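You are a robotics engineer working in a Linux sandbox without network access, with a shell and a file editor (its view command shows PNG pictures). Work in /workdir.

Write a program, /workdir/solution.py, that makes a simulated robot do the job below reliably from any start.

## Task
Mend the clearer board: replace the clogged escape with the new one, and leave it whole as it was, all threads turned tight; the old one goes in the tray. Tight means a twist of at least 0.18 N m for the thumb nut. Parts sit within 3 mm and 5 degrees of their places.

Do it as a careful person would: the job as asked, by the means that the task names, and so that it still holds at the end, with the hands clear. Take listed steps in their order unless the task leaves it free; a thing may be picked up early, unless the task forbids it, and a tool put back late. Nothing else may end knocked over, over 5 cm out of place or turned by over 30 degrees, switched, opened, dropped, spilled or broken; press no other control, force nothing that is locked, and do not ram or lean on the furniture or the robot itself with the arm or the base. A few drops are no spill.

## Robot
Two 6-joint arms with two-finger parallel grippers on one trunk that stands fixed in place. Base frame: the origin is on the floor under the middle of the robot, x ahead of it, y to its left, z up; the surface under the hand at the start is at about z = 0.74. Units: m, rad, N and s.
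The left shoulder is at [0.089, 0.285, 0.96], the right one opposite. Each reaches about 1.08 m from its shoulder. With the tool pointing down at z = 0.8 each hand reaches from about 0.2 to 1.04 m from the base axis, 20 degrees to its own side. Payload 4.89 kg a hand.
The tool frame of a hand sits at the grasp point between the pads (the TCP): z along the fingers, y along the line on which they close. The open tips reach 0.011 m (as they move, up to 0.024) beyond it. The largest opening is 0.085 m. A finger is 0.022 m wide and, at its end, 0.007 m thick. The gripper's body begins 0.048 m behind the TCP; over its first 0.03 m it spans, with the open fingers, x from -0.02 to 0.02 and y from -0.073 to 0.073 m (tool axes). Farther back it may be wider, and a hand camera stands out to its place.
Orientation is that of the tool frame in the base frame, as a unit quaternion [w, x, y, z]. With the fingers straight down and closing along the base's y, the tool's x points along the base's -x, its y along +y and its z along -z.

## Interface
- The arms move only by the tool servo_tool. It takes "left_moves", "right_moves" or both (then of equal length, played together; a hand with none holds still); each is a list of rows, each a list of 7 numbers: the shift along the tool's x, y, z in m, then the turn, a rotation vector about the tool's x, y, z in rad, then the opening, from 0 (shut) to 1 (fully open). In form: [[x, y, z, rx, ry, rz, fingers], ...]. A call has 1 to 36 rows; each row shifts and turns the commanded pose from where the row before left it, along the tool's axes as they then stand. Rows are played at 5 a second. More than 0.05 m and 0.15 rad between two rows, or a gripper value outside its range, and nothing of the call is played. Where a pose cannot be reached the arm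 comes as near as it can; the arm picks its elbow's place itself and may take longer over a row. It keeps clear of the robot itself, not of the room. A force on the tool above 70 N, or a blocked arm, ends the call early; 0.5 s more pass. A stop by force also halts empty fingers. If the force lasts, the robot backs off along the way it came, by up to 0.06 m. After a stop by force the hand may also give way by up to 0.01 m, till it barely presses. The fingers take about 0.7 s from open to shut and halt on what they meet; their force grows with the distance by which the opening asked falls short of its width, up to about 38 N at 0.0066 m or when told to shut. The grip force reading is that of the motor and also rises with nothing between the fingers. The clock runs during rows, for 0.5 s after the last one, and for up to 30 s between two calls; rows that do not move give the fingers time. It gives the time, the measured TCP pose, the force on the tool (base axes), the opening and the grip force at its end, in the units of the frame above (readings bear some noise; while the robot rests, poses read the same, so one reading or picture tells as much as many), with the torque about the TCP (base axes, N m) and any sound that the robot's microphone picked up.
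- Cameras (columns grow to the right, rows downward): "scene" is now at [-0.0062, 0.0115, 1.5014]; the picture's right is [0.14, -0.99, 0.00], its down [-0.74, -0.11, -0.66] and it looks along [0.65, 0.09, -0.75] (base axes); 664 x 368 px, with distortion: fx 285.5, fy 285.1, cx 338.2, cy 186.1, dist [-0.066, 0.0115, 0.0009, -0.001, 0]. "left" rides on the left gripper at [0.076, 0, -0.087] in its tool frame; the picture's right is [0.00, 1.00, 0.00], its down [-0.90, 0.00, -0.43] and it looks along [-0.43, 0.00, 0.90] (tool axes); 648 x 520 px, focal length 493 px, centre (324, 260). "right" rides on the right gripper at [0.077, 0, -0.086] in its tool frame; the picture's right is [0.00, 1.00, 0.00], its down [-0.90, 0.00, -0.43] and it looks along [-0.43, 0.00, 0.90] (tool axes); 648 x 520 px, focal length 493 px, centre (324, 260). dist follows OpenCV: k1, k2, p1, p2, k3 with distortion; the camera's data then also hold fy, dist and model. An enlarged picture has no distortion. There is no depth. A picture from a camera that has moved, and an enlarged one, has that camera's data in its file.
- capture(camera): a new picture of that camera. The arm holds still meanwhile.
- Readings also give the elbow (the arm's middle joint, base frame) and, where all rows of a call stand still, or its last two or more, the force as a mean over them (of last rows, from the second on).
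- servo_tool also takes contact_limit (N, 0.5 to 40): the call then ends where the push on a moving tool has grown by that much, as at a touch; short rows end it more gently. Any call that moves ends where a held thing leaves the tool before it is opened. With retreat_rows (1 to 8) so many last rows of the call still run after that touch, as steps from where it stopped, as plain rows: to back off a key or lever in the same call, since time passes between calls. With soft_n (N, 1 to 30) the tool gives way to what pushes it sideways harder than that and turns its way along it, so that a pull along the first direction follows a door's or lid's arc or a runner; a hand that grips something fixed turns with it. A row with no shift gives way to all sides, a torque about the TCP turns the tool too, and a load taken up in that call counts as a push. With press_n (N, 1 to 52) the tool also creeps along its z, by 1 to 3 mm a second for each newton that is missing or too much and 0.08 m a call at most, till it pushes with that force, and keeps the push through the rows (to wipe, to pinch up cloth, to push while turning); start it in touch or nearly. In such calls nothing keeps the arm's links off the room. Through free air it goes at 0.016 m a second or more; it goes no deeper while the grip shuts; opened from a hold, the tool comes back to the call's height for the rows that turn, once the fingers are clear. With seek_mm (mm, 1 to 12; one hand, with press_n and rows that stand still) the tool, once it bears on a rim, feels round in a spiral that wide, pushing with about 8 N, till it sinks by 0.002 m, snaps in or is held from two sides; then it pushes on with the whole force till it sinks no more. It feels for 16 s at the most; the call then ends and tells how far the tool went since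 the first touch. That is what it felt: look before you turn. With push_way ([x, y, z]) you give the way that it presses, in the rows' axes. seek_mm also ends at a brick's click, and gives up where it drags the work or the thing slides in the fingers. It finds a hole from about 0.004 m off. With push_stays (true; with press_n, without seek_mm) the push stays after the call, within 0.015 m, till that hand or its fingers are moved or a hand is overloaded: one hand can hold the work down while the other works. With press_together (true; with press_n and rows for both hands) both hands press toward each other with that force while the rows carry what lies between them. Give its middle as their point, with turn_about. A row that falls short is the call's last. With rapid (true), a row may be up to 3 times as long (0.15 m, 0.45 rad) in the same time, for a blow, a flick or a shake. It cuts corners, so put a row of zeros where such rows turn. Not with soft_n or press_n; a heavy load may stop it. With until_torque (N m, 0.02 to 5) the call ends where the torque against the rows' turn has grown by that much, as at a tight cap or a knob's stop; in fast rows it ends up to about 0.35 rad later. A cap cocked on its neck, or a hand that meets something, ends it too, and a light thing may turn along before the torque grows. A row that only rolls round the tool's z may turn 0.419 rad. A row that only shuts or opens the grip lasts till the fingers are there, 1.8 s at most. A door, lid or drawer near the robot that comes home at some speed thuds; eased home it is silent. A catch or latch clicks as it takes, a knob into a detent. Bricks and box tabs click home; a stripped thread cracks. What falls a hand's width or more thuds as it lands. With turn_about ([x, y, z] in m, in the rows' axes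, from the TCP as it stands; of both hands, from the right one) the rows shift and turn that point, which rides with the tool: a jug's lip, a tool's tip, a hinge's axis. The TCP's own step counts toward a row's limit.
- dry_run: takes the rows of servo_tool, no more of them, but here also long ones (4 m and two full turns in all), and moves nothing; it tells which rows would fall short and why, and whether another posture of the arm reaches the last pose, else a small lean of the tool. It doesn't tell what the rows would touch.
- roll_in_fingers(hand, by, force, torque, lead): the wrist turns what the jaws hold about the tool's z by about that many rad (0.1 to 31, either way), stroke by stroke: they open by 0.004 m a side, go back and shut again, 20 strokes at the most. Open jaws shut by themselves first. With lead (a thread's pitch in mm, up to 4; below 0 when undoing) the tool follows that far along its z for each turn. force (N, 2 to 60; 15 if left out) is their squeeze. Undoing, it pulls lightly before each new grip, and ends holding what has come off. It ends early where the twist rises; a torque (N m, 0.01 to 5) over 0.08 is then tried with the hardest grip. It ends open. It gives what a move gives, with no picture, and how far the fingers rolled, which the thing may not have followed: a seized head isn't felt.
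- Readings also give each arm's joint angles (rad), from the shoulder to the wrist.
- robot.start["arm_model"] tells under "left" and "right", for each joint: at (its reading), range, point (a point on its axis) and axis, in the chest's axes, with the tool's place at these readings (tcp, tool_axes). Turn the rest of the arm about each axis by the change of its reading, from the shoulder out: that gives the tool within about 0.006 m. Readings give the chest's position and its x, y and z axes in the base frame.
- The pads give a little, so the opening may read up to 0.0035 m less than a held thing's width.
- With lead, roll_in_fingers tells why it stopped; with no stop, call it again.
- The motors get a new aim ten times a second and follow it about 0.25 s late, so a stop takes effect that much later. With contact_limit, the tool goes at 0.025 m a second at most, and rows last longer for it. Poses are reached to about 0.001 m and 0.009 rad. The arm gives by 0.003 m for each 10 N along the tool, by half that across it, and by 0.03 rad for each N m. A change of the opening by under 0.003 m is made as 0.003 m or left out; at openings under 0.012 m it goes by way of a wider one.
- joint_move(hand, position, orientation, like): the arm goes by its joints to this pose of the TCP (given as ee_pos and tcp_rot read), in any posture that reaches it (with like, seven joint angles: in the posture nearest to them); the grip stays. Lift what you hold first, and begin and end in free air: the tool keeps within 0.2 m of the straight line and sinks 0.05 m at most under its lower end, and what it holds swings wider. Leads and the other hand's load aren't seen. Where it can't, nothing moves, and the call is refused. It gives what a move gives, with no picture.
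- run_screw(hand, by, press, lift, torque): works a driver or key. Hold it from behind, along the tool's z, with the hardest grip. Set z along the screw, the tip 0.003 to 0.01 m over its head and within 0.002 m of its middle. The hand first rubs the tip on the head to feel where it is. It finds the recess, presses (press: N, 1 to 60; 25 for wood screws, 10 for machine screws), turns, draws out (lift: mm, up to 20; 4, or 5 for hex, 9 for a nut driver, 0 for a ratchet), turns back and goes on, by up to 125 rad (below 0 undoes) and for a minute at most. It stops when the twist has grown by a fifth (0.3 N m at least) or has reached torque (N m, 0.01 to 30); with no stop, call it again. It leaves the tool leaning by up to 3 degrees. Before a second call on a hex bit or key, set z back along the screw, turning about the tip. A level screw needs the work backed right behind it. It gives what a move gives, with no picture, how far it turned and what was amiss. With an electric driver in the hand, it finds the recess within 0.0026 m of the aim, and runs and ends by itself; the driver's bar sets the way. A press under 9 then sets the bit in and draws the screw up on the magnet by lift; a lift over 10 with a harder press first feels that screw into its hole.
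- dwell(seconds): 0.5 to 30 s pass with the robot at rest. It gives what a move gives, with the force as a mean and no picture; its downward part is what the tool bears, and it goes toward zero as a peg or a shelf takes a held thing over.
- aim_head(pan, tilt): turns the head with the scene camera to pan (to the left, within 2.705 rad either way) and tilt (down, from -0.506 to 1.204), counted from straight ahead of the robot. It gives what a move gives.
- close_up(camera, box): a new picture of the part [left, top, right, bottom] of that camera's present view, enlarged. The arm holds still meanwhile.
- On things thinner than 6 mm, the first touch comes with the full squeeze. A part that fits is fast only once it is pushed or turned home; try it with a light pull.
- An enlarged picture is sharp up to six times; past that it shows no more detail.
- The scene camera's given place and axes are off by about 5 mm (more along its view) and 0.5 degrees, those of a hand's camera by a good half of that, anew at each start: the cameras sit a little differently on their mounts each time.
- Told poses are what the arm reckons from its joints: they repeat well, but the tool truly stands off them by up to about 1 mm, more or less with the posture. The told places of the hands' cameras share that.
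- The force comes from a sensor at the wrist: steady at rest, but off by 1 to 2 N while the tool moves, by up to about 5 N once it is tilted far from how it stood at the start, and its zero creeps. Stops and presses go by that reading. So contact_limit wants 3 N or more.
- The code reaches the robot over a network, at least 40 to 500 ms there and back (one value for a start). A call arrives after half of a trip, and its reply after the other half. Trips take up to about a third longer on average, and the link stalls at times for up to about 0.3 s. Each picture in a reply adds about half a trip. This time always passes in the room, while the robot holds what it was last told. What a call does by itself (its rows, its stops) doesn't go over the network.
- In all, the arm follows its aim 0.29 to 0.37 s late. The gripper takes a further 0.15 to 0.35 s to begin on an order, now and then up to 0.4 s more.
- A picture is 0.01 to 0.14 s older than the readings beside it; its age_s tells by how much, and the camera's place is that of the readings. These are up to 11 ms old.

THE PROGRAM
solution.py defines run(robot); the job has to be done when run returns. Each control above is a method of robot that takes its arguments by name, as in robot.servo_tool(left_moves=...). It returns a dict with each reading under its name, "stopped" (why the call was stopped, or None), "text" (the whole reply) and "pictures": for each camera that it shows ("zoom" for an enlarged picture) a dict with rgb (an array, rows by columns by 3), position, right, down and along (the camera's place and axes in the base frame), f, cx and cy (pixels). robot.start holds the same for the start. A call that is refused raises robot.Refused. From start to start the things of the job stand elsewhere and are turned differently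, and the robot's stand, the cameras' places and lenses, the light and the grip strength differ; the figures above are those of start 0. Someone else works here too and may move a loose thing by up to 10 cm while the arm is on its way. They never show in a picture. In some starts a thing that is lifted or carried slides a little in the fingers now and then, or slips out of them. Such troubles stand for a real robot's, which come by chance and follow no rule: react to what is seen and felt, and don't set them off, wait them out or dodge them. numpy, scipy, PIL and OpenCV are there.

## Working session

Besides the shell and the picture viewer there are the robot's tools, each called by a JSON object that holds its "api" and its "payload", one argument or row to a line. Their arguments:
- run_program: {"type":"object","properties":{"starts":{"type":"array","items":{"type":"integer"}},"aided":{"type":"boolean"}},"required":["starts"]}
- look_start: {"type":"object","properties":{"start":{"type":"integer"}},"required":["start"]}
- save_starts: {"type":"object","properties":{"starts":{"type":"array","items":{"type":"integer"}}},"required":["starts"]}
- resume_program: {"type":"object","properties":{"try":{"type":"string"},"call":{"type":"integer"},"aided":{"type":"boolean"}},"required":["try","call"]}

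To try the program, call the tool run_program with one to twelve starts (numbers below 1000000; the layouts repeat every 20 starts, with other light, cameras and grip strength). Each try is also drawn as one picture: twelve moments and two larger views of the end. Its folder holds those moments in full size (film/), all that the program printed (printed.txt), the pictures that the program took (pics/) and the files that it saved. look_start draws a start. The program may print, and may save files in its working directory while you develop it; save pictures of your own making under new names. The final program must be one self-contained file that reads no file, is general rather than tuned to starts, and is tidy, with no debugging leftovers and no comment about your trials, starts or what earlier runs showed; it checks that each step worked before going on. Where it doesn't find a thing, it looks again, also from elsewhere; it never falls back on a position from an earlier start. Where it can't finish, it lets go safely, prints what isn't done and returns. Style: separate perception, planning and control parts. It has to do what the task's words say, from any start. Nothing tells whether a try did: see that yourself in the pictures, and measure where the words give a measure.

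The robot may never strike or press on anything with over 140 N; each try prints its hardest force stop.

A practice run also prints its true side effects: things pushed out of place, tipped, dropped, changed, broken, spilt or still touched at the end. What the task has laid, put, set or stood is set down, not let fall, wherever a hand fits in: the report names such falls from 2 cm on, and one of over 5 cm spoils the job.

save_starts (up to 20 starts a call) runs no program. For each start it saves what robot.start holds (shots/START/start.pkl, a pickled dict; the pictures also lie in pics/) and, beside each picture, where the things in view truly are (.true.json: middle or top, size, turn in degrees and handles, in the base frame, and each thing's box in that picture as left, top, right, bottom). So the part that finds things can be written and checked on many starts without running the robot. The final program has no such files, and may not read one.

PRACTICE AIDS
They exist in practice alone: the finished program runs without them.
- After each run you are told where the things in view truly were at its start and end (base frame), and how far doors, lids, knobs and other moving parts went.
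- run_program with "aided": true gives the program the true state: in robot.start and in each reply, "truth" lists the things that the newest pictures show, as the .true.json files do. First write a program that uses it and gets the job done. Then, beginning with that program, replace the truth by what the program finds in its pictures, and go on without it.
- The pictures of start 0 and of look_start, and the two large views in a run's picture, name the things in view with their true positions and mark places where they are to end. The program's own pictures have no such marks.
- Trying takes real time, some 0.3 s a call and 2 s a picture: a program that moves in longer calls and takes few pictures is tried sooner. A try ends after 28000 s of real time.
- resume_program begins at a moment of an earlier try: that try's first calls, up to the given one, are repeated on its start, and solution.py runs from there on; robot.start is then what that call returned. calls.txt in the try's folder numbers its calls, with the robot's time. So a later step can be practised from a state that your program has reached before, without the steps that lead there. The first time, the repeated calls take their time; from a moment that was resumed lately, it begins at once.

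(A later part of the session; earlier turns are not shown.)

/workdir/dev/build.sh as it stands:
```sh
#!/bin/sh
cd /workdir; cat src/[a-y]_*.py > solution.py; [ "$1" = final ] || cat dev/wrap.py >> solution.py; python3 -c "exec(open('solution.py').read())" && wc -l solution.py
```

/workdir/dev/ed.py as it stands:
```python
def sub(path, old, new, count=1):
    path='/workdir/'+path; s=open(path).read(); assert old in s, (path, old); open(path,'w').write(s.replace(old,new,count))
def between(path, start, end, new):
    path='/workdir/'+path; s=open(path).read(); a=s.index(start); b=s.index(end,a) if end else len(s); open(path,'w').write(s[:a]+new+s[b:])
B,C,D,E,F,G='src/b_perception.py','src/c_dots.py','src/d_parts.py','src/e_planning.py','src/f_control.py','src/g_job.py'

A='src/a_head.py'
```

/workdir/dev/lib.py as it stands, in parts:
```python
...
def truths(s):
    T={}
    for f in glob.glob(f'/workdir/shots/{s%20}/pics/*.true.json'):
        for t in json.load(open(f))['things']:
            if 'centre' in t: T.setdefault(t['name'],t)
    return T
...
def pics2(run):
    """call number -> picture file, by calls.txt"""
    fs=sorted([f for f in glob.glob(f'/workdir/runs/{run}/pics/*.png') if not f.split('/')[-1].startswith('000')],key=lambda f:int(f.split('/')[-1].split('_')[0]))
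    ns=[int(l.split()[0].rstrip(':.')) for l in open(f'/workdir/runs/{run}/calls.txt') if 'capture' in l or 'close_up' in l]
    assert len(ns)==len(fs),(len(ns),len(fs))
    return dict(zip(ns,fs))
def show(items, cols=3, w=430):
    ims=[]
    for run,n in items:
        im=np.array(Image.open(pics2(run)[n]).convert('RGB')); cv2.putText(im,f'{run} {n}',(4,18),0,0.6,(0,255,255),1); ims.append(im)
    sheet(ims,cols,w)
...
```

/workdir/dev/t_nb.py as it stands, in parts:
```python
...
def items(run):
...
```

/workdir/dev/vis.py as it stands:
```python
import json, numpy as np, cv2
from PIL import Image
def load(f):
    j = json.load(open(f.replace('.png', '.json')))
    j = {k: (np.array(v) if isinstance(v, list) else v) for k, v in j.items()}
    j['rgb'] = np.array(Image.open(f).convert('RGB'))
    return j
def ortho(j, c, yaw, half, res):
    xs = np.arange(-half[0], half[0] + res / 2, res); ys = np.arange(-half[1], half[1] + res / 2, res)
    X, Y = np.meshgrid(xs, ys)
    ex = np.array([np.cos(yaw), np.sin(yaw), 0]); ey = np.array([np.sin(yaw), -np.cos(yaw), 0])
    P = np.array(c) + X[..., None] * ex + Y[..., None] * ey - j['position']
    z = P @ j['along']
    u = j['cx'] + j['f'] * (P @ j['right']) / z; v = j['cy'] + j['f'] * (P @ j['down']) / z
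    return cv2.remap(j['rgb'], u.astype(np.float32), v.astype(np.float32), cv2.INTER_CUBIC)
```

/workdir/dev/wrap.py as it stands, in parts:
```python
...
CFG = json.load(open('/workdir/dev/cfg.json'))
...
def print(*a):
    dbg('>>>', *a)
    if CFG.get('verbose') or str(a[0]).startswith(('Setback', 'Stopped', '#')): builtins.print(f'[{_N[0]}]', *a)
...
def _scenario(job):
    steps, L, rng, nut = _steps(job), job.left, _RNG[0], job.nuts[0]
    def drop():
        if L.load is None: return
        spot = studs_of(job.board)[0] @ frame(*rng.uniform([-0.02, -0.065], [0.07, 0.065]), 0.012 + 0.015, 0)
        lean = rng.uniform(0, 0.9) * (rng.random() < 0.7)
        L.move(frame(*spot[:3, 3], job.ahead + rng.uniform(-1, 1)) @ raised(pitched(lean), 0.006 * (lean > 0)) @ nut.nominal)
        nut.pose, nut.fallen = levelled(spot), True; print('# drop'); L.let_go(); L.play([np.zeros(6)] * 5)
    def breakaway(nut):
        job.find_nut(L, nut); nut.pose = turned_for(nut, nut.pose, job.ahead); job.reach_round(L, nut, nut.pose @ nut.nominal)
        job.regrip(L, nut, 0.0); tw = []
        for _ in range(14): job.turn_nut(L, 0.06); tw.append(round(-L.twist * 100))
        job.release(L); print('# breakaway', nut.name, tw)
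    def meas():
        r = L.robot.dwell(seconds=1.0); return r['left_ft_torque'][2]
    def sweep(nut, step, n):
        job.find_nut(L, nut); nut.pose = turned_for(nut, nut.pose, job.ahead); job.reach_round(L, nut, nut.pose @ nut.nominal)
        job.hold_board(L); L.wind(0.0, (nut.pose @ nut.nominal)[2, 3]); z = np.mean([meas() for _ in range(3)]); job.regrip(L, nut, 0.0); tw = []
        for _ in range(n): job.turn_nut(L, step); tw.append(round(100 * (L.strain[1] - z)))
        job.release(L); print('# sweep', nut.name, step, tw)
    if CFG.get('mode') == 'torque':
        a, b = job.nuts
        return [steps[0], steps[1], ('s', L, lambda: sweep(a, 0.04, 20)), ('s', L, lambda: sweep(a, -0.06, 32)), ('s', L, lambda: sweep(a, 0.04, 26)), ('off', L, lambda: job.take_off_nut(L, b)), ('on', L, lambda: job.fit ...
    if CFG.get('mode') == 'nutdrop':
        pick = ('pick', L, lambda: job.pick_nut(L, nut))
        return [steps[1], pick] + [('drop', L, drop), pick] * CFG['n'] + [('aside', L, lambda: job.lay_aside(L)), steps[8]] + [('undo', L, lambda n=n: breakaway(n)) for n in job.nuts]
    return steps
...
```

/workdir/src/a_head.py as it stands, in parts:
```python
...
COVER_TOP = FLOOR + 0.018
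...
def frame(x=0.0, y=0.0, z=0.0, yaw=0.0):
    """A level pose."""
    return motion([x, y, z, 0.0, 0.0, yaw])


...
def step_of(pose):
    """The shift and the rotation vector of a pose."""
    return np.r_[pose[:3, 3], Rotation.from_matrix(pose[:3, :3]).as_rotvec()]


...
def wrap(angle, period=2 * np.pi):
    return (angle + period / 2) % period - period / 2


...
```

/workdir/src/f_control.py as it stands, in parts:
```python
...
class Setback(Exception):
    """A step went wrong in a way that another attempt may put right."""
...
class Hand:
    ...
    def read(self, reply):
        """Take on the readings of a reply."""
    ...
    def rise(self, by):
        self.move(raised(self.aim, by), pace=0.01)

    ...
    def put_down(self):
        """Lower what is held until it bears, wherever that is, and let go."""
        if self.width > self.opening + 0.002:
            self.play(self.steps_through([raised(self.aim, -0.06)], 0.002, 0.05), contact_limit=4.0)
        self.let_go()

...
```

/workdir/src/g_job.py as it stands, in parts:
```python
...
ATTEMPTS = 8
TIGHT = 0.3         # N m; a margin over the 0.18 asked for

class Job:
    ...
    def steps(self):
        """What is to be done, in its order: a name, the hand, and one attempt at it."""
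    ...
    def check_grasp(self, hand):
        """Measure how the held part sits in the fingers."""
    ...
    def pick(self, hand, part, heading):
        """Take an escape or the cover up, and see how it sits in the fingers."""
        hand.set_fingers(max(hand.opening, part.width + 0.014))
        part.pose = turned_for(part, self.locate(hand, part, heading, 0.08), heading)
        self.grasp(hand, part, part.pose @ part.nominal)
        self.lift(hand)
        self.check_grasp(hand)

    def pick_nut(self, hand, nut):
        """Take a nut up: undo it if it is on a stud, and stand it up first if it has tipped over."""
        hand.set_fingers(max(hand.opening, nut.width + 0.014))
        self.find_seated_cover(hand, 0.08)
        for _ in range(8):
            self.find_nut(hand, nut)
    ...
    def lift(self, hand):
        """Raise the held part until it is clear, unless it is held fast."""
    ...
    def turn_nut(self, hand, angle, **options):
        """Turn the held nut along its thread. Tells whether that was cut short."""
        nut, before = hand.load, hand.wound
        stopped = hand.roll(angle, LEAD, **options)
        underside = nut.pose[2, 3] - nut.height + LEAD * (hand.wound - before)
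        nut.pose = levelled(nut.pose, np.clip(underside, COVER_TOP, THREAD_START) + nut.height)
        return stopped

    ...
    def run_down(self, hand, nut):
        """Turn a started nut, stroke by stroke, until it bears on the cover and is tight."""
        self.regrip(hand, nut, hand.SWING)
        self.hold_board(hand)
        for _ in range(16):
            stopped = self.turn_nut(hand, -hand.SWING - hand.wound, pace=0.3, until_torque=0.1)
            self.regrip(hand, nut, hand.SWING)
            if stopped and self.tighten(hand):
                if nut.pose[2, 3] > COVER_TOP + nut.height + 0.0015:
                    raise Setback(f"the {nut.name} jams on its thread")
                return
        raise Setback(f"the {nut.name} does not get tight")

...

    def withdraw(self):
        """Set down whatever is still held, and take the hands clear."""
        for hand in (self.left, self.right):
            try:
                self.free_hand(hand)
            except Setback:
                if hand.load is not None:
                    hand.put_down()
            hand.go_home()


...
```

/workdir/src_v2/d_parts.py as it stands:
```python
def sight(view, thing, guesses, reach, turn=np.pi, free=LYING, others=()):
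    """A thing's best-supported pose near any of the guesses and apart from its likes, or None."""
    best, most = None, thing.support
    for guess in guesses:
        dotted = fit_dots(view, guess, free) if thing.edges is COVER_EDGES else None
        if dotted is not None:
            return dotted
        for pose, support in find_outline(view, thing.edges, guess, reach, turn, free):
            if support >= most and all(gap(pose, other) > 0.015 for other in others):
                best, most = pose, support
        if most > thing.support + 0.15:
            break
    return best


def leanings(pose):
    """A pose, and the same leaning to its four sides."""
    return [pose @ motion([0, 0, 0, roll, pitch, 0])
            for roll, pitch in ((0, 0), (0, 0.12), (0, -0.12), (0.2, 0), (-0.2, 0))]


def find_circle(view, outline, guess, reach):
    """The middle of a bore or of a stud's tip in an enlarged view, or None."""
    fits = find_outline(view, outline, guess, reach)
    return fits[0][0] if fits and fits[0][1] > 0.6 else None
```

{"api": "run_program", "payload": {
  "starts": [120,122,123,125,126,128]
}}

```text
start 120: the program ran to its end; ended at 864 s after 404 calls; force stops 0; side effects: none; picture: runs/025_start120/film.png
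truly, at the start (base frame, m): clearer board middle [0.672, 0.137, 0.761], turned -74.0 degrees; new escape middle [0.768, 0.485, 0.748], turned 28.0 degrees; perforated cover middle [0.672, 0.137, 0.778], turned -74.0 degrees; thumb nut middle [0.659, 0.185, 0.78], turned -74.0 degrees; thumb nut middle [0.685, 0.088, 0.78], turned -74.0 degrees; clogged escape middle [0.672, 0.137, 0.762], turned -74.0 degrees; tray top [0.83, -0.271, 0.744], turned -110.0 degrees; tray middle [0.83, -0.271, 0.756], turned -110.0 degrees
truly, at the end (base frame, m): clearer board middle [0.671, 0.136, 0.761], turned -74.0 degrees; new escape middle [0.671, 0.136, 0.762], turned -74.0 degrees; perforated cover middle [0.671, 0.137, 0.778], turned -75.0 degrees; thumb nut middle [0.657, 0.184, 0.78], turned 32.0 degrees; thumb nut middle [0.685, 0.088, 0.78], turned 29.0 degrees; clogged escape middle [0.83, -0.273, 0.752], turned 160.0 degrees; tray top [0.83, -0.271, 0.744], turned -110.0 degrees; separator middle [0.725, -0.761, 0.792], turned 0.0 degrees; separator middle [0.725, -0.796, 0.792], turned 0.0 degrees; separator middle [0.725, -0.829, 0.792], turned 0.0 degrees; comb section middle [0.569, -0.942, 0.794], turned -92.0 degrees; comb section middle [0.651, -0.942, 0.794], turned -87.0 degrees
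gauging the right hand's camera
gauging the left hand's camera
undoing the left nut
undoing the right nut
taking off the cover
putting the clogged escape in the tray
fitting the new escape
Setback: the fingers met something beside the new escape
fitting the cover
tightening the left nut
tightening the right nut

start 122: the program ran to its end; ended at 871 s after 425 calls; force stops 0; side effects: none; picture: runs/025_start122/film.png
truly, at the start (base frame, m): clearer board middle [0.734, -0.036, 0.761], turned -93.0 degrees; new escape middle [0.69, 0.297, 0.748], turned 155.0 degrees; perforated cover middle [0.734, -0.036, 0.778], turned -93.0 degrees; thumb nut middle [0.737, 0.014, 0.78], turned -93.0 degrees; thumb nut middle [0.731, -0.086, 0.78], turned -93.0 degrees; clogged escape middle [0.734, -0.036, 0.762], turned -93.0 degrees; tray top [0.69, -0.4, 0.744], turned -69.0 degrees; tray middle [0.69, -0.4, 0.756], turned -69.0 degrees
truly, at the end (base frame, m): clearer board middle [0.733, -0.035, 0.761], turned -93.0 degrees; new escape middle [0.734, -0.035, 0.762], turned 87.0 degrees; perforated cover middle [0.733, -0.035, 0.778], turned -93.0 degrees; thumb nut middle [0.736, 0.015, 0.78], turned 17.0 degrees; thumb nut middle [0.73, -0.085, 0.78], turned 10.0 degrees; clogged escape middle [0.69, -0.402, 0.752], turned -159.0 degrees; tray top [0.69, -0.4, 0.744], turned -69.0 degrees; tray middle [0.69, -0.4, 0.756], turned -69.0 degrees; separator middle [0.725, -0.861, 0.792], turned 0.0 degrees; separator middle [0.725, -0.896, 0.792], turned 0.0 degrees
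gauging the right hand's camera
gauging the left hand's camera
undoing the left nut
undoing the right nut
taking off the cover
putting the clogged escape in the tray
fitting the new escape
fitting the cover
Setback: the cover is not between the fingers as it should be
tightening the left nut
tightening the right nut

start 123: the program ran to its end; ended at 938 s after 437 calls; force stops 0; side effects: none; picture: runs/025_start123/film.png
truly, at the start (base frame, m): clearer board middle [0.422, 0.051, 0.761], turned -90.0 degrees; new escape middle [0.59, 0.446, 0.748], turned -25.0 degrees; perforated cover middle [0.422, 0.051, 0.778], turned -90.0 degrees; thumb nut middle [0.422, 0.101, 0.78], turned -90.0 degrees; thumb nut middle [0.422, 0.001, 0.78], turned -90.0 degrees; clogged escape middle [0.422, 0.051, 0.762], turned -90.0 degrees; tray top [0.606, -0.273, 0.744], turned -98.0 degrees; tray middle [0.606, -0.273, 0.756], turned -98.0 degrees; clay plant pot middle [0.9, -0.39, 0.81], turned -98.0 degrees; leaflet middle [0.844, 0.061, 0.873], turned -77.0 degrees
truly, at the end (base frame, m): clearer board middle [0.421, 0.051, 0.761], turned -90.0 degrees; new escape middle [0.421, 0.052, 0.762], turned -90.0 degrees; perforated cover middle [0.421, 0.051, 0.778], turned -90.0 degrees; thumb nut middle [0.421, 0.101, 0.78], turned 12.0 degrees; thumb nut middle [0.421, 0.001, 0.78], turned 2.0 degrees; clogged escape middle [0.606, -0.274, 0.752], turned 171.0 degrees; tray top [0.606, -0.273, 0.744], turned -98.0 degrees; separator middle [0.525, -0.761, 0.792], turned 0.0 degrees; separator middle [0.525, -0.796, 0.792], turned 0.0 degrees; separator middle [0.525, -0.829, 0.792], turned 0.0 degrees
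gauging the right hand's camera
gauging the left hand's camera
undoing the left nut
undoing the right nut
taking off the cover
putting the clogged escape in the tray
fitting the new escape
Setback: the new escape is not between the fingers as it should be
fitting the cover
tightening the left nut
tightening the right nut

start 125: the program ran to its end; ended at 811 s after 397 calls; force stops 0; side effects: none; picture: runs/025_start125/film.png
truly, at the start (base frame, m): clearer board middle [0.552, -0.003, 0.761], turned -99.0 degrees; new escape middle [0.606, 0.39, 0.748], turned 142.0 degrees; perforated cover middle [0.552, -0.003, 0.778], turned -99.0 degrees; thumb nut middle [0.56, 0.047, 0.78], turned -99.0 degrees; thumb nut middle [0.544, -0.052, 0.78], turned -99.0 degrees; clogged escape middle [0.552, -0.003, 0.762], turned -99.0 degrees; tray top [0.585, -0.351, 0.744], turned -85.0 degrees; tray middle [0.585, -0.351, 0.756], turned -85.0 degrees; leaflet middle [0.937, -0.105, 0.873], turned -76.0 degrees
truly, at the end (base frame, m): clearer board middle [0.551, -0.001, 0.761], turned -99.0 degrees; new escape middle [0.551, -0.001, 0.762], turned 80.0 degrees; perforated cover middle [0.55, -0.001, 0.778], turned -99.0 degrees; thumb nut middle [0.559, 0.049, 0.78], turned -28.0 degrees; thumb nut middle [0.542, -0.05, 0.78], turned 4.0 degrees; clogged escape middle [0.586, -0.351, 0.752], turned -175.0 degrees; tray top [0.585, -0.351, 0.744], turned -85.0 degrees; separator middle [0.625, -0.861, 0.792], turned 0.0 degrees; tray middle [0.585, -0.351, 0.756], turned -85.0 degrees; separator middle [0.625, -0.896, 0.792], turned 0.0 degrees; separator middle [0.625, -0.929, 0.792], turned 0.0 degrees
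gauging the right hand's camera
gauging the left hand's camera
undoing the left nut
undoing the right nut
taking off the cover
putting the clogged escape in the tray
fitting the new escape
fitting the cover
tightening the left nut
tightening the right nut

start 126: the program ran to its end; ended at 786 s after 395 calls; force stops 0; side effects: none; picture: runs/025_start126/film.png
truly, at the start (base frame, m): clearer board middle [0.608, -0.009, 0.761], turned -76.0 degrees; new escape middle [0.589, 0.393, 0.748], turned -106.0 degrees; perforated cover middle [0.608, -0.009, 0.778], turned -76.0 degrees; thumb nut middle [0.596, 0.04, 0.78], turned -76.0 degrees; thumb nut middle [0.62, -0.057, 0.78], turned -76.0 degrees; clogged escape middle [0.608, -0.009, 0.762], turned -76.0 degrees; tray top [0.544, -0.375, 0.744], turned -101.0 degrees; tray middle [0.544, -0.375, 0.756], turned -101.0 degrees
truly, at the end (base frame, m): clearer board middle [0.608, -0.009, 0.761], turned -75.0 degrees; new escape middle [0.609, -0.009, 0.762], turned -75.0 degrees; perforated cover middle [0.608, -0.009, 0.778], turned -75.0 degrees; thumb nut middle [0.596, 0.039, 0.78], turned 25.0 degrees; thumb nut middle [0.621, -0.057, 0.78], turned 17.0 degrees; clogged escape middle [0.543, -0.375, 0.752], turned 170.0 degrees; tray top [0.544, -0.375, 0.744], turned -101.0 degrees; tray middle [0.544, -0.375, 0.756], turned -101.0 degrees; separator middle [0.625, -0.861, 0.792], turned 0.0 degrees; separator middle [0.625, -0.896, 0.792], turned 0.0 degrees; separator middle [0.625, -0.929, 0.792], turned 0.0 degrees
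gauging the right hand's camera
gauging the left hand's camera
undoing the left nut
undoing the right nut
taking off the cover
putting the clogged escape in the tray
fitting the new escape
fitting the cover
tightening the left nut
tightening the right nut

start 128: the program ran to its end; ended at 919 s after 391 calls; force stops 0; side effects: none; picture: runs/025_start128/film.png
truly, at the start (base frame, m): clearer board middle [0.541, 0.078, 0.761], turned -104.0 degrees; new escape middle [0.54, 0.455, 0.748], turned 157.0 degrees; perforated cover middle [0.541, 0.078, 0.778], turned -104.0 degrees; thumb nut middle [0.553, 0.126, 0.78], turned -104.0 degrees; thumb nut middle [0.529, 0.029, 0.78], turned -104.0 degrees; clogged escape middle [0.541, 0.078, 0.762], turned -104.0 degrees; tray top [0.638, -0.284, 0.744], turned -74.0 degrees; tray middle [0.638, -0.284, 0.756], turned -74.0 degrees; leaflet middle [0.892, 0.06, 0.873], turned -75.0 degrees
truly, at the end (base frame, m): clearer board middle [0.541, 0.076, 0.761], turned -104.0 degrees; new escape middle [0.542, 0.076, 0.762], turned 76.0 degrees; perforated cover middle [0.542, 0.076, 0.778], turned -104.0 degrees; thumb nut middle [0.553, 0.125, 0.78], turned -2.0 degrees; thumb nut middle [0.529, 0.027, 0.78], turned -11.0 degrees; clogged escape middle [0.639, -0.285, 0.752], turned -163.0 degrees; tray top [0.638, -0.284, 0.744], turned -74.0 degrees; separator middle [0.575, -0.761, 0.792], turned 0.0 degrees; separator middle [0.575, -0.796, 0.792], turned 0.0 degrees; separator middle [0.575, -0.829, 0.792], turned 0.0 degrees; comb section middle [0.583, -0.942, 0.794], turned -91.0 degrees
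gauging the right hand's camera
gauging the left hand's camera
undoing the left nut
undoing the right nut
taking off the cover
putting the clogged escape in the tray
fitting the new escape
fitting the cover
tightening the left nut
tightening the right nut
```

```bash
cd /workdir; ls runs/025_start120; tail -22 runs/025_start120/calls.txt | cut -c1-260; python3 -c "
exec(open('dev/lib.py').read())
for s in (0,2,3,5,6,8): print(s,{k:v['centre'] for k,v in truths(s).items() if k[:3] in ('cle','new','tra')})
"
```

```text
calls.txt
film
film.png
pics
printed.txt
solution.py
383 809.5 s servo_tool
384 815.5 s servo_tool
385 816.8 s servo_tool
386 820.4 s servo_tool
387 821.9 s servo_tool
388 829.1 s servo_tool
389 830.4 s servo_tool
390 834.0 s servo_tool
391 835.5 s servo_tool
392 839.4 s servo_tool
393 840.7 s servo_tool
394 843.5 s servo_tool
395 844.8 s servo_tool
396 845.8 s servo_tool
397 846.7 s servo_tool
398 847.7 s servo_tool
399 848.6 s servo_tool
400 849.6 s servo_tool
401 851.3 s servo_tool
402 853.1 s servo_tool
403 859.0 s servo_tool
404 864.2 s servo_tool
0 {'clearer board': [0.672, 0.137, 0.761], 'new escape': [0.768, 0.486, 0.748], 'tray': [0.83, -0.271, 0.756]}
2 {'clearer board': [0.734, -0.036, 0.761], 'new escape': [0.69, 0.297, 0.748], 'tray': [0.69, -0.4, 0.756]}
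3 {'clearer board': [0.422, 0.051, 0.761], 'new escape': [0.59, 0.446, 0.748], 'tray': [0.606, -0.273, 0.756]}
5 {'clearer board': [0.552, -0.003, 0.761], 'new escape': [0.606, 0.39, 0.748], 'tray': [0.585, -0.351, 0.756]}
6 {'clearer board': [0.608, -0.009, 0.761], 'new escape': [0.589, 0.393, 0.748], 'tray': [0.544, -0.375, 0.756]}
8 {'clearer board': [0.541, 0.078, 0.761], 'new escape': [0.54, 0.455, 0.748], 'tray': [0.638, -0.284, 0.756]}
```

```bash
cd /workdir; python3 - <<'EOF'
exec(open('dev/lib.py').read())
F=pics2('025_start120'); ks=[k for k in F if 225<k<275]; print(ks)
show([('025_start120',k) for k in ks[2:11]],3,420)
EOF
sed -n 238,262p runs/025_start120/calls.txt | tr '\n' ';'
```

```text
[228, 230, 232, 234, 239, 245, 247, 248, 254, 256, 262, 266, 268, 269]
238 513.2 s servo_tool;239 513.3 s capture;240 515.9 s servo_tool;241 519.4 s servo_tool;242 521.8 s servo_tool;243 524.1 s servo_tool;244 525.5 s servo_tool;245 525.5 s close_up;246 527.8 s servo_tool;247 527.8 s close_up;248 528.0 s capture;249 530.8 s servo_tool;250 537.0 s servo_tool;251 538.3 s servo_tool;252 540.1 s servo_tool;253 542.0 s servo_tool;254 542.1 s capture;255 546.9 s servo_tool;256 547.0 s capture;257 548.6 s servo_tool;258 549.8 s servo_tool;259 552.3 s servo_tool;260 553.9 s servo_tool;261 556.4 s servo_tool;262 556.5 s capture;
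```

View /workdir/pics/m.png

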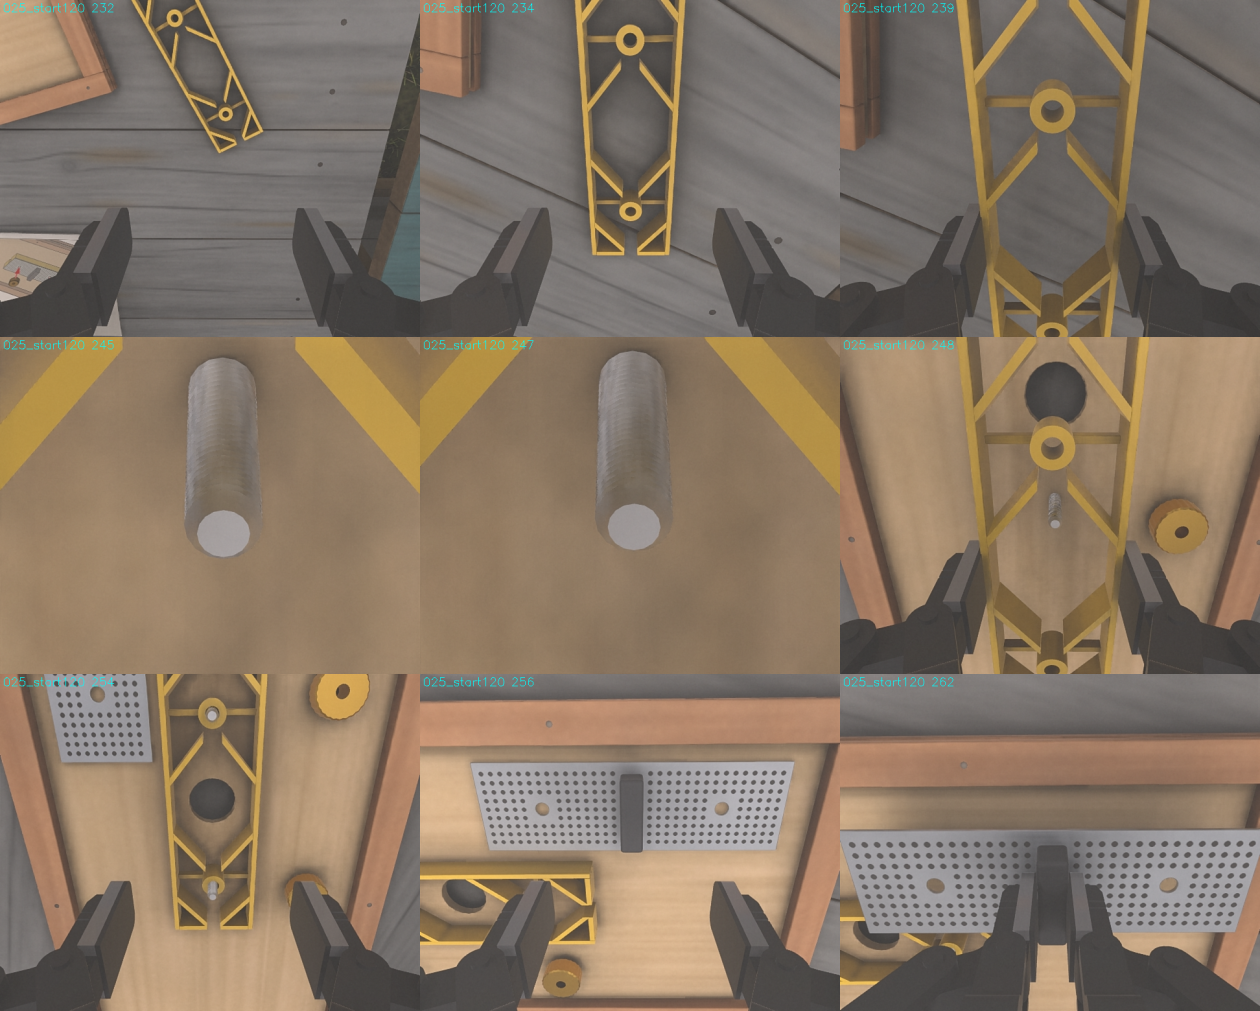

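```bash
cd /workdir; python3 - <<'EOF'
exec(open('dev/lib.py').read())
F=pics2('025_start120'); ks=[k for k in F if 205<k<235]; print(ks)
show([('025_start120',k) for k in ks[-6:]],3,420)
for k in ks[-6:]: print(k, json.load(open(F[k][:-4]+'.json')).get('position'))
EOF
sed -n 216,234p runs/025_start120/calls.txt | tr '\n' ';'
```

```text
[207, 212, 218, 220, 224, 228, 230, 232, 234]
220 [0.798, -0.3635, 1.0388]
224 [0.7308, 0.4546, 0.9235]
228 [0.5462, 0.1037, 1.1337]
230 [0.7157, 0.4578, 0.9237]
232 [0.6545, 0.4857, 1.0704]
234 [0.6474, 0.448, 0.9242]
216 438.7 s servo_tool;217 440.9 s servo_tool;218 441.1 s capture;219 446.3 s servo_tool;220 446.4 s capture;221 450.8 s servo_tool;222 452.4 s servo_tool;223 456.5 s servo_tool;224 456.6 s capture;225 458.6 s servo_tool;226 460.7 s servo_tool;227 465.5 s servo_tool;228 465.6 s capture;229 470.4 s servo_tool;230 470.5 s capture;231 494.5 s servo_tool;232 494.6 s capture;233 504.7 s servo_tool;234 504.8 s capture;
```

View /workdir/pics/m.png

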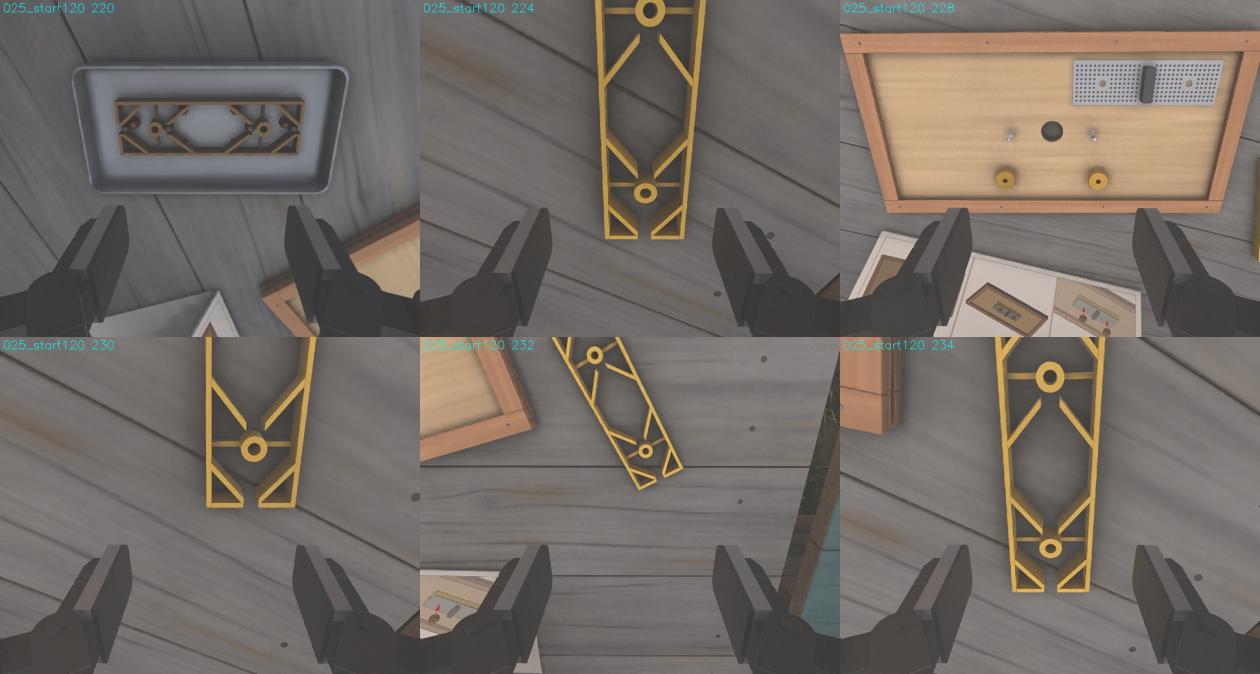

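```bash
cd /workdir; cat > /tmp/e4.py <<'EOF'
exec(open('/workdir/dev/ed.py').read())
sub(G, 'TIGHT = 0.3         # N m; a margin over the 0.18 asked for', '''TIGHT = 0.24        # N m; the least twist that counts as tight, a margin over the 0.18 asked for
FIRM = 0.3          # N m; the twist that is aimed at''')
between(G, '''            if stopped and self.tighten(hand):''', '    def withdraw', '''            twist = self.tighten(hand) if stopped else 0.0
            if twist > TIGHT:
                if nut.pose[2, 3] > COVER_TOP + nut.height + 0.0015:
                    raise Setback(f"the {nut.name} jams on its thread")
                print(f"The {nut.name} is tight, at {twist:.2f} N m.")
                return
        raise Setback(f"the {nut.name} does not get tight")

    def tighten(self, hand):
        """Turn on in small steps until the nut is firm. Tells the greatest twist that two readings showed."""
        twists = [0.0]
        for _ in range(24):
            self.turn_nut(hand, -0.06)
            twists = sorted([*twists, hand.twist])
            if twists[-2] > FIRM:
                break
        return twists[-2]

''')
sub(G, '''        self.lift(hand)
        self.check_grasp(hand)

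    def pick_nut''', '''        self.lift(hand)
        try:
            self.check_grasp(hand)
        except Setback:
            hand.put_down()
            raise

    def pick_nut''')
sub('dev/wrap.py', '''    if CFG.get('mode') == 'nutdrop':''', '''    if CFG.get('mode') == 'shift':
        out, bias, loc = [steps[1]], [], job.locate
        def locate(hand, thing, *a):
            pose = loc(hand, thing, *a)
            if thing is job.new and bias:
                b = bias.pop(); print('# bias', b); thing.pose = pose = pose @ frame(*b)
            return pose
        job.locate = locate
        def take():
            job.pick(L, job.new, -np.pi / 4); print('# picked', step_of(inv(job.new.grasp) @ job.new.nominal) * [1e3, 1e3, 1e3, 57.3, 57.3, 57.3]); L.put_down(); L.rise(0.03)
        for b in CFG['shifts']: out += [('b', L, lambda b=b: bias.append(b)), ('take', L, take)]
        return out
    if CFG.get('mode') == 'nutdrop':''')
EOF
python3 /tmp/e4.py; echo '{"mode":"shift","shifts":[[0.03,0,0,0],[-0.03,0,0,0],[0.06,0,0,0],[-0.075,0,0,0],[0.012,0.003,0,0.1],[0.03,0.065,0,0],[0.01,0.033,0,0.3],[0.1,0,0,0]]}' > dev/cfg.json; dev/build.sh
```

```text
1640 solution.py
```

{"api": "run_program", "payload": {
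  "starts": [5,6],
  "aided": true
}}

```text
start 5: the program ran to its end; ended at 613 s after 217 calls; force stops 0; side effects: none; picture: runs/026_start5/film.png
truly, at the start (base frame, m): clearer board middle [0.552, -0.003, 0.761], turned -99.0 degrees; new escape middle [0.606, 0.39, 0.748], turned 142.0 degrees; perforated cover middle [0.552, -0.003, 0.778], turned -99.0 degrees; thumb nut middle [0.56, 0.047, 0.78], turned -99.0 degrees; thumb nut middle [0.544, -0.052, 0.78], turned -99.0 degrees; clogged escape middle [0.552, -0.003, 0.762], turned -99.0 degrees; tray top [0.585, -0.351, 0.744], turned -85.0 degrees; tray middle [0.585, -0.351, 0.756], turned -85.0 degrees; leaflet middle [0.937, -0.105, 0.873], turned -76.0 degrees
truly, at the end (base frame, m): clearer board middle [0.552, -0.003, 0.761], turned -99.0 degrees; new escape middle [0.612, 0.393, 0.748], turned 149.0 degrees; perforated cover middle [0.552, -0.003, 0.778], turned -99.0 degrees; thumb nut middle [0.56, 0.047, 0.78], turned -99.0 degrees; thumb nut middle [0.544, -0.052, 0.78], turned -99.0 degrees; clogged escape middle [0.552, -0.003, 0.762], turned -99.0 degrees; tray top [0.585, -0.351, 0.744], turned -85.0 degrees; separator middle [0.625, -0.861, 0.792], turned 0.0 degrees; tray middle [0.585, -0.351, 0.756], turned -85.0 degrees; separator middle [0.625, -0.896, 0.792], turned 0.0 degrees; separator middle [0.625, -0.929, 0.792], turned 0.0 degrees
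[38] # bias [0.03, 0, 0, 0]
[46] Setback: the new escape is not seen in the fingers
[58] # picked [ 0.2  -0.31 -0.48 -0.19 -0.15 -0.12]
[64] # bias [-0.03, 0, 0, 0]
[71] Setback: the new escape is not seen in the fingers
[83] # picked [ 0.56 -0.18 -1.07  0.32  0.08  0.07]
[89] # bias [0.06, 0, 0, 0]
[96] Setback: the new escape is not seen in the fingers
[108] # picked [ 0.01  0.14 -0.36  0.12 -0.73  0.01]
[114] # bias [-0.075, 0, 0, 0]
[121] Setback: the new escape is not seen in the fingers
[135] # picked [ 0.49 -0.21 -0.54  0.05 -0.17  0.03]
[141] # bias [0.012, 0.003, 0, 0.1]
[146] # picked [11.08  0.01  0.03  0.25  0.03 -0.02]
[152] # bias [0.03, 0.065, 0, 0]
[154] Setback: the fingers met something beside the new escape
[167] # picked [-0.04  0.08 -0.35  0.32 -0.53 -0.05]
[173] # bias [0.01, 0.033, 0, 0.3]
[177] Setback: the new escape is not between the fingers as it should be
[189] # picked [-0.23 -0.1  -0.45  0.11 -0.24  0.03]
[195] # bias [0.1, 0, 0, 0]
[199] Setback: the new escape is not between the fingers as it should be
[213] # picked [ 0.8  -0.05  0.93  0.05 -0.11  0.11]

start 6: the program ran to its end; ended at 627 s after 210 calls; force stops 0; side effects: none; picture: runs/026_start6/film.png
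truly, at the start (base frame, m): clearer board middle [0.608, -0.009, 0.761], turned -76.0 degrees; new escape middle [0.589, 0.393, 0.748], turned -106.0 degrees; perforated cover middle [0.608, -0.009, 0.778], turned -76.0 degrees; thumb nut middle [0.596, 0.04, 0.78], turned -76.0 degrees; thumb nut middle [0.62, -0.057, 0.78], turned -76.0 degrees; clogged escape middle [0.608, -0.009, 0.762], turned -76.0 degrees; tray top [0.544, -0.375, 0.744], turned -101.0 degrees; tray middle [0.544, -0.375, 0.756], turned -101.0 degrees
truly, at the end (base frame, m): clearer board middle [0.608, -0.009, 0.761], turned -76.0 degrees; new escape middle [0.592, 0.391, 0.748], turned -101.0 degrees; perforated cover middle [0.608, -0.009, 0.778], turned -76.0 degrees; thumb nut middle [0.596, 0.04, 0.78], turned -76.0 degrees; thumb nut middle [0.62, -0.057, 0.78], turned -76.0 degrees; clogged escape middle [0.608, -0.009, 0.762], turned -76.0 degrees; tray top [0.544, -0.375, 0.744], turned -101.0 degrees; tray middle [0.544, -0.375, 0.756], turned -101.0 degrees; separator middle [0.625, -0.861, 0.792], turned 0.0 degrees; separator middle [0.625, -0.896, 0.792], turned 0.0 degrees; separator middle [0.625, -0.929, 0.792], turned 0.0 degrees
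[31] # bias [0.03, 0, 0, 0]
[39] Setback: the new escape is not seen in the fingers
[51] # picked [-0.4   0.05  0.21  0.37 -0.31 -0.14]
[57] # bias [-0.03, 0, 0, 0]
[64] Setback: the new escape is not seen in the fingers
[76] # picked [ 0.04 -0.02 -0.09  0.07 -0.4  -0.07]
[82] # bias [0.06, 0, 0, 0]
[89] Setback: the new escape is not seen in the fingers
[101] # picked [-0.66  0.06 -0.55 -0.08 -0.21  0.18]
[107] # bias [-0.075, 0, 0, 0]
[114] Setback: the new escape is not seen in the fingers
[128] # picked [-0.07  0.04  0.07  0.05 -0.42  0.11]
[134] # bias [0.012, 0.003, 0, 0.1]
[139] # picked [12.91 -0.06  0.65 -0.02 -0.24  0.84]
[145] # bias [0.03, 0.065, 0, 0]
[147] Setback: the fingers met something beside the new escape
[160] # picked [ 0.34  0.09 -0.07  0.04 -0.16 -0.19]
[166] # bias [0.01, 0.033, 0, 0.3]
[170] Setback: the new escape is not between the fingers as it should be
[182] # picked [-0.29 -0.08 -0.1   0.22 -0.29 -0.16]
[188] # bias [0.1, 0, 0, 0]
[192] Setback: the new escape is not between the fingers as it should be
[206] # picked [ 0.05 -0.01  0.49 -0.24 -0.55 -0.05]
```

```bash
cd /workdir; dev/build.sh final; awk 'length>110' solution.py; grep -n 'open(\|truth\|pickle\|/workdir' solution.py; cp solution.py final_v4.py
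```

```text
1519 solution.py
```

{"api": "run_program", "payload": {
  "starts": [229,231,234,235,236,238]
}}

```text
start 229: the program ran to its end; ended at 1031 s after 461 calls; force stops 0; side effects: none; picture: runs/027_start229/film.png
truly, at the start (base frame, m): clearer board middle [0.65, 0.017, 0.761], turned -89.0 degrees; new escape middle [0.588, 0.382, 0.748], turned -120.0 degrees; perforated cover middle [0.65, 0.017, 0.778], turned -89.0 degrees; thumb nut middle [0.649, 0.067, 0.78], turned -89.0 degrees; thumb nut middle [0.65, -0.033, 0.78], turned -89.0 degrees; clogged escape middle [0.65, 0.017, 0.762], turned -89.0 degrees; tray top [0.634, -0.328, 0.744], turned -110.0 degrees; tray middle [0.634, -0.328, 0.756], turned -110.0 degrees; leaflet middle [0.94, -0.033, 0.873], turned -99.0 degrees
truly, at the end (base frame, m): clearer board middle [0.649, 0.017, 0.761], turned -89.0 degrees; new escape middle [0.65, 0.017, 0.762], turned -89.0 degrees; perforated cover middle [0.65, 0.017, 0.778], turned -89.0 degrees; thumb nut middle [0.649, 0.067, 0.78], turned 19.0 degrees; thumb nut middle [0.65, -0.033, 0.78], turned 15.0 degrees; clogged escape middle [0.634, -0.328, 0.752], turned 159.0 degrees; tray top [0.634, -0.328, 0.744], turned -110.0 degrees; separator middle [0.625, -0.861, 0.792], turned 0.0 degrees; separator middle [0.625, -0.896, 0.792], turned 0.0 degrees; tray middle [0.634, -0.328, 0.756], turned -110.0 degrees; separator middle [0.625, -0.929, 0.792], turned 0.0 degrees
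gauging the right hand's camera
gauging the left hand's camera
undoing the left nut
undoing the right nut
taking off the cover
putting the clogged escape in the tray
fitting the new escape
fitting the cover
tightening the left nut
Setback: the left nut is not between the fingers as it should be
Setback: the left nut is not between the fingers as it should be
The left nut is tight, at 0.38 N m.
tightening the right nut
The right nut is tight, at 0.32 N m.

start 231: the program ran to its end; ended at 839 s after 395 calls; force stops 0; side effects: none; picture: runs/027_start231/film.png
truly, at the start (base frame, m): clearer board middle [0.643, 0.137, 0.761], turned -95.0 degrees; new escape middle [0.572, 0.504, 0.748], turned 164.0 degrees; perforated cover middle [0.643, 0.137, 0.778], turned -95.0 degrees; thumb nut middle [0.648, 0.187, 0.78], turned -95.0 degrees; thumb nut middle [0.638, 0.087, 0.78], turned -95.0 degrees; clogged escape middle [0.643, 0.137, 0.762], turned -95.0 degrees; tray top [0.524, -0.243, 0.744], turned -74.0 degrees; tray middle [0.524, -0.243, 0.756], turned -74.0 degrees
truly, at the end (base frame, m): clearer board middle [0.642, 0.136, 0.761], turned -95.0 degrees; new escape middle [0.643, 0.136, 0.762], turned 84.0 degrees; perforated cover middle [0.643, 0.136, 0.778], turned -95.0 degrees; thumb nut middle [0.647, 0.186, 0.78], turned 8.0 degrees; thumb nut middle [0.638, 0.086, 0.78], turned -2.0 degrees; clogged escape middle [0.524, -0.243, 0.752], turned -164.0 degrees; tray top [0.524, -0.243, 0.744], turned -74.0 degrees; separator middle [0.625, -0.711, 0.792], turned 0.0 degrees; separator middle [0.625, -0.746, 0.792], turned 0.0 degrees; separator middle [0.625, -0.779, 0.792], turned 0.0 degrees; comb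 section middle [0.469, -0.892, 0.794], turned -92.0 degrees; comb section middle [0.551, -0.892, 0.794], turned -87.0 degrees; comb section middle [0.633, -0.892, 0.794], turned -91.0 degrees; comb section middle [0.715, -0.892, 0.794], turned -88.0 degrees
gauging the right hand's camera
gauging the left hand's camera
undoing the left nut
undoing the right nut
taking off the cover
putting the clogged escape in the tray
fitting the new escape
fitting the cover
tightening the left nut
The left nut is tight, at 0.31 N m.
tightening the right nut
The right nut is tight, at 0.36 N m.

start 234: the program ran to its end; ended at 997 s after 479 calls; force stops 0; side effects: none; picture: runs/027_start234/film.png
truly, at the start (base frame, m): clearer board middle [0.763, 0.132, 0.761], turned -98.0 degrees; new escape middle [0.662, 0.443, 0.748], turned -12.0 degrees; perforated cover middle [0.763, 0.132, 0.778], turned -98.0 degrees; thumb nut middle [0.77, 0.182, 0.78], turned -98.0 degrees; thumb nut middle [0.756, 0.083, 0.78], turned -98.0 degrees; clogged escape middle [0.763, 0.132, 0.762], turned -98.0 degrees; tray top [0.671, -0.233, 0.744], turned -84.0 degrees; tray middle [0.671, -0.233, 0.756], turned -84.0 degrees
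truly, at the end (base frame, m): clearer board middle [0.762, 0.133, 0.761], turned -97.0 degrees; new escape middle [0.762, 0.132, 0.762], turned -97.0 degrees; perforated cover middle [0.762, 0.133, 0.778], turned -97.0 degrees; thumb nut middle [0.768, 0.182, 0.78], turned 7.0 degrees; thumb nut middle [0.755, 0.083, 0.78], turned -11.0 degrees; clogged escape middle [0.67, -0.234, 0.752], turned -174.0 degrees; tray top [0.671, -0.233, 0.744], turned -84.0 degrees; separator middle [0.725, -0.711, 0.792], turned 0.0 degrees; separator middle [0.725, -0.746, 0.792], turned 0.0 degrees; separator middle [0.725, -0.779, 0.792], turned 0.0 degrees; comb section middle [0.569, -0.892, 0.794], turned -92.0 degrees; comb section middle [0.651, -0.892, 0.794], turned -87.0 degrees; comb section middle [0.733, -0.892, 0.794], turned -91.0 degrees
gauging the right hand's camera
gauging the left hand's camera
undoing the left nut
undoing the right nut
taking off the cover
putting the clogged escape in the tray
fitting the new escape
fitting the cover
tightening the left nut
The left nut is tight, at 0.36 N m.
tightening the right nut
Setback: the right hand did not get where it was sent
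Setback: the right hand did not get where it was sent
The right nut is tight, at 0.40 N m.

start 235: the program ran to its end; ended at 882 s after 410 calls; force stops 0; side effects: none; picture: runs/027_start235/film.png
truly, at the start (base frame, m): clearer board middle [0.496, 0.059, 0.761], turned -100.0 degrees; new escape middle [0.447, 0.395, 0.748], turned 166.0 degrees; perforated cover middle [0.496, 0.059, 0.778], turned -100.0 degrees; thumb nut middle [0.505, 0.108, 0.78], turned -100.0 degrees; thumb nut middle [0.488, 0.01, 0.78], turned -100.0 degrees; clogged escape middle [0.496, 0.059, 0.762], turned -100.0 degrees; tray top [0.444, -0.323, 0.744], turned -109.0 degrees; leaflet middle [0.822, 0.004, 0.873], turned -90.0 degrees; tray middle [0.444, -0.323, 0.756], turned -109.0 degrees
truly, at the end (base frame, m): clearer board middle [0.495, 0.06, 0.761], turned -99.0 degrees; new escape middle [0.495, 0.059, 0.762], turned 81.0 degrees; perforated cover middle [0.495, 0.06, 0.778], turned -100.0 degrees; thumb nut middle [0.503, 0.109, 0.78], turned -3.0 degrees; thumb nut middle [0.487, 0.01, 0.78], turned 4.0 degrees; clogged escape middle [0.445, -0.325, 0.752], turned 161.0 degrees; tray top [0.444, -0.323, 0.744], turned -109.0 degrees; separator middle [0.525, -0.811, 0.792], turned 0.0 degrees; separator middle [0.525, -0.846, 0.792], turned 0.0 degrees; tray middle [0.444, -0.323, 0.756], turned -109.0 degrees
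gauging the right hand's camera
gauging the left hand's camera
undoing the left nut
undoing the right nut
taking off the cover
putting the clogged escape in the tray
fitting the new escape
fitting the cover
tightening the left nut
The left nut is tight, at 0.33 N m.
tightening the right nut
The right nut is tight, at 0.34 N m.

start 236: the program ran to its end; ended at 786 s after 390 calls; force stops 0; side effects: none; picture: runs/027_start236/film.png
truly, at the start (base frame, m): clearer board middle [0.581, 0.019, 0.761], turned -81.0 degrees; new escape middle [0.653, 0.384, 0.748], turned 132.0 degrees; perforated cover middle [0.581, 0.019, 0.778], turned -81.0 degrees; thumb nut middle [0.573, 0.068, 0.78], turned -81.0 degrees; thumb nut middle [0.589, -0.031, 0.78], turned -81.0 degrees; clogged escape middle [0.581, 0.019, 0.762], turned -81.0 degrees; tray top [0.54, -0.317, 0.744], turned -86.0 degrees; tray middle [0.54, -0.317, 0.756], turned -86.0 degrees; leaflet middle [0.909, -0.048, 0.873], turned -82.0 degrees
truly, at the end (base frame, m): clearer board middle [0.581, 0.018, 0.761], turned -81.0 degrees; new escape middle [0.581, 0.017, 0.762], turned 99.0 degrees; perforated cover middle [0.581, 0.018, 0.778], turned -81.0 degrees; thumb nut middle [0.574, 0.067, 0.78], turned 22.0 degrees; thumb nut middle [0.589, -0.032, 0.78], turned 13.0 degrees; clogged escape middle [0.539, -0.317, 0.752], turned -175.0 degrees; tray top [0.54, -0.317, 0.744], turned -86.0 degrees; separator middle [0.625, -0.811, 0.792], turned 0.0 degrees; separator middle [0.625, -0.846, 0.792], turned 0.0 degrees; separator middle [0.625, -0.879, 0.792], turned 0.0 degrees; tray middle [0.54, -0.317, 0.756], turned -86.0 degrees
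gauging the right hand's camera
gauging the left hand's camera
undoing the left nut
undoing the right nut
taking off the cover
putting the clogged escape in the tray
fitting the new escape
fitting the cover
tightening the left nut
The left nut is tight, at 0.34 N m.
tightening the right nut
The right nut is tight, at 0.34 N m.

start 238: the program ran to its end; ended at 795 s after 393 calls; force stops 0; side effects: none; picture: runs/027_start238/film.png
truly, at the start (base frame, m): clearer board middle [0.551, 0.016, 0.761], turned -83.0 degrees; new escape middle [0.62, 0.378, 0.748], turned -71.0 degrees; perforated cover middle [0.551, 0.016, 0.778], turned -83.0 degrees; thumb nut middle [0.545, 0.066, 0.78], turned -83.0 degrees; thumb nut middle [0.557, -0.033, 0.78], turned -83.0 degrees; clogged escape middle [0.551, 0.016, 0.762], turned -83.0 degrees; tray top [0.568, -0.323, 0.744], turned -90.0 degrees; tray middle [0.568, -0.323, 0.756], turned -90.0 degrees; leaflet middle [0.896, 0.107, 0.873], turned -78.0 degrees
truly, at the end (base frame, m): clearer board middle [0.55, 0.016, 0.761], turned -83.0 degrees; new escape middle [0.55, 0.016, 0.762], turned -83.0 degrees; perforated cover middle [0.55, 0.015, 0.778], turned -84.0 degrees; thumb nut middle [0.544, 0.065, 0.78], turned 22.0 degrees; thumb nut middle [0.556, -0.034, 0.78], turned 17.0 degrees; clogged escape middle [0.568, -0.324, 0.752], turned -180.0 degrees; tray top [0.568, -0.323, 0.744], turned -90.0 degrees; separator middle [0.575, -0.811, 0.792], turned 0.0 degrees; separator middle [0.575, -0.846, 0.792], turned 0.0 degrees; separator middle [0.575, -0.879, 0.792], turned 0.0 degrees; tray middle [0.568, -0.323, 0.756], turned -90.0 degrees
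gauging the right hand's camera
gauging the left hand's camera
undoing the left nut
undoing the right nut
taking off the cover
putting the clogged escape in the tray
fitting the new escape
fitting the cover
tightening the left nut
The left nut is tight, at 0.35 N m.
tightening the right nut
The right nut is tight, at 0.36 N m.
```

```bash
cd /workdir; awk '$1>=395' runs/027_start234/calls.txt | awk '{printf "%s:%s%s ", $1,$2,($4=="servo_tool"?"":"*")}'; echo; ls runs/027_start234/film; echo '{}' > dev/cfg.json; dev/build.sh
```

```text
395:805.7 396:809.2 397:810.7 398:816.0 399:821.3 400:822.6 401:824.2 402:830.7 403:830.8* 404:832.8 405:835.7 406:835.8* 407:837.8 408:837.9* 409:839.9 410:839.9* 411:842.3 412:842.4* 413:845.8 414:847.1 415:849.6 416:854.9 417:858.2 418:860.5 419:862.8 420:864.1 421:867.6 422:872.9 423:874.1 424:875.5 425:876.8 426:878.0 427:879.1 428:880.4 429:881.9 430:882.0* 431:882.3* 432:883.8 433:886.5 434:891.0 435:892.3 436:893.5 437:894.8 438:896.1 439:899.6 440:901.1 441:906.4 442:908.9 443:911.2 444:915.7 445:917.0 446:920.5 447:922.0 448:926.7 449:928.0 450:931.5 451:932.8 452:937.7 453:939.0 454:942.5 455:943.8 456:949.5 457:950.6 458:954.1 459:955.6 460:960.7 461:962.0 462:965.5 463:966.8 464:970.3 465:971.6 466:974.3 467:975.6 468:976.5 469:977.4 470:978.3 471:979.3 472:980.2 473:981.1 474:982.2 475:983.1 476:984.2 477:985.9 478:991.4 479:996.7 
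00_0s.png
01_31s.png
02_72s.png
03_106s.png
04_158s.png
05_226s.png
06_317s.png
07_451s.png
08_628s.png
09_738s.png
10_868s.png
11_997s.png
1640 solution.py
```

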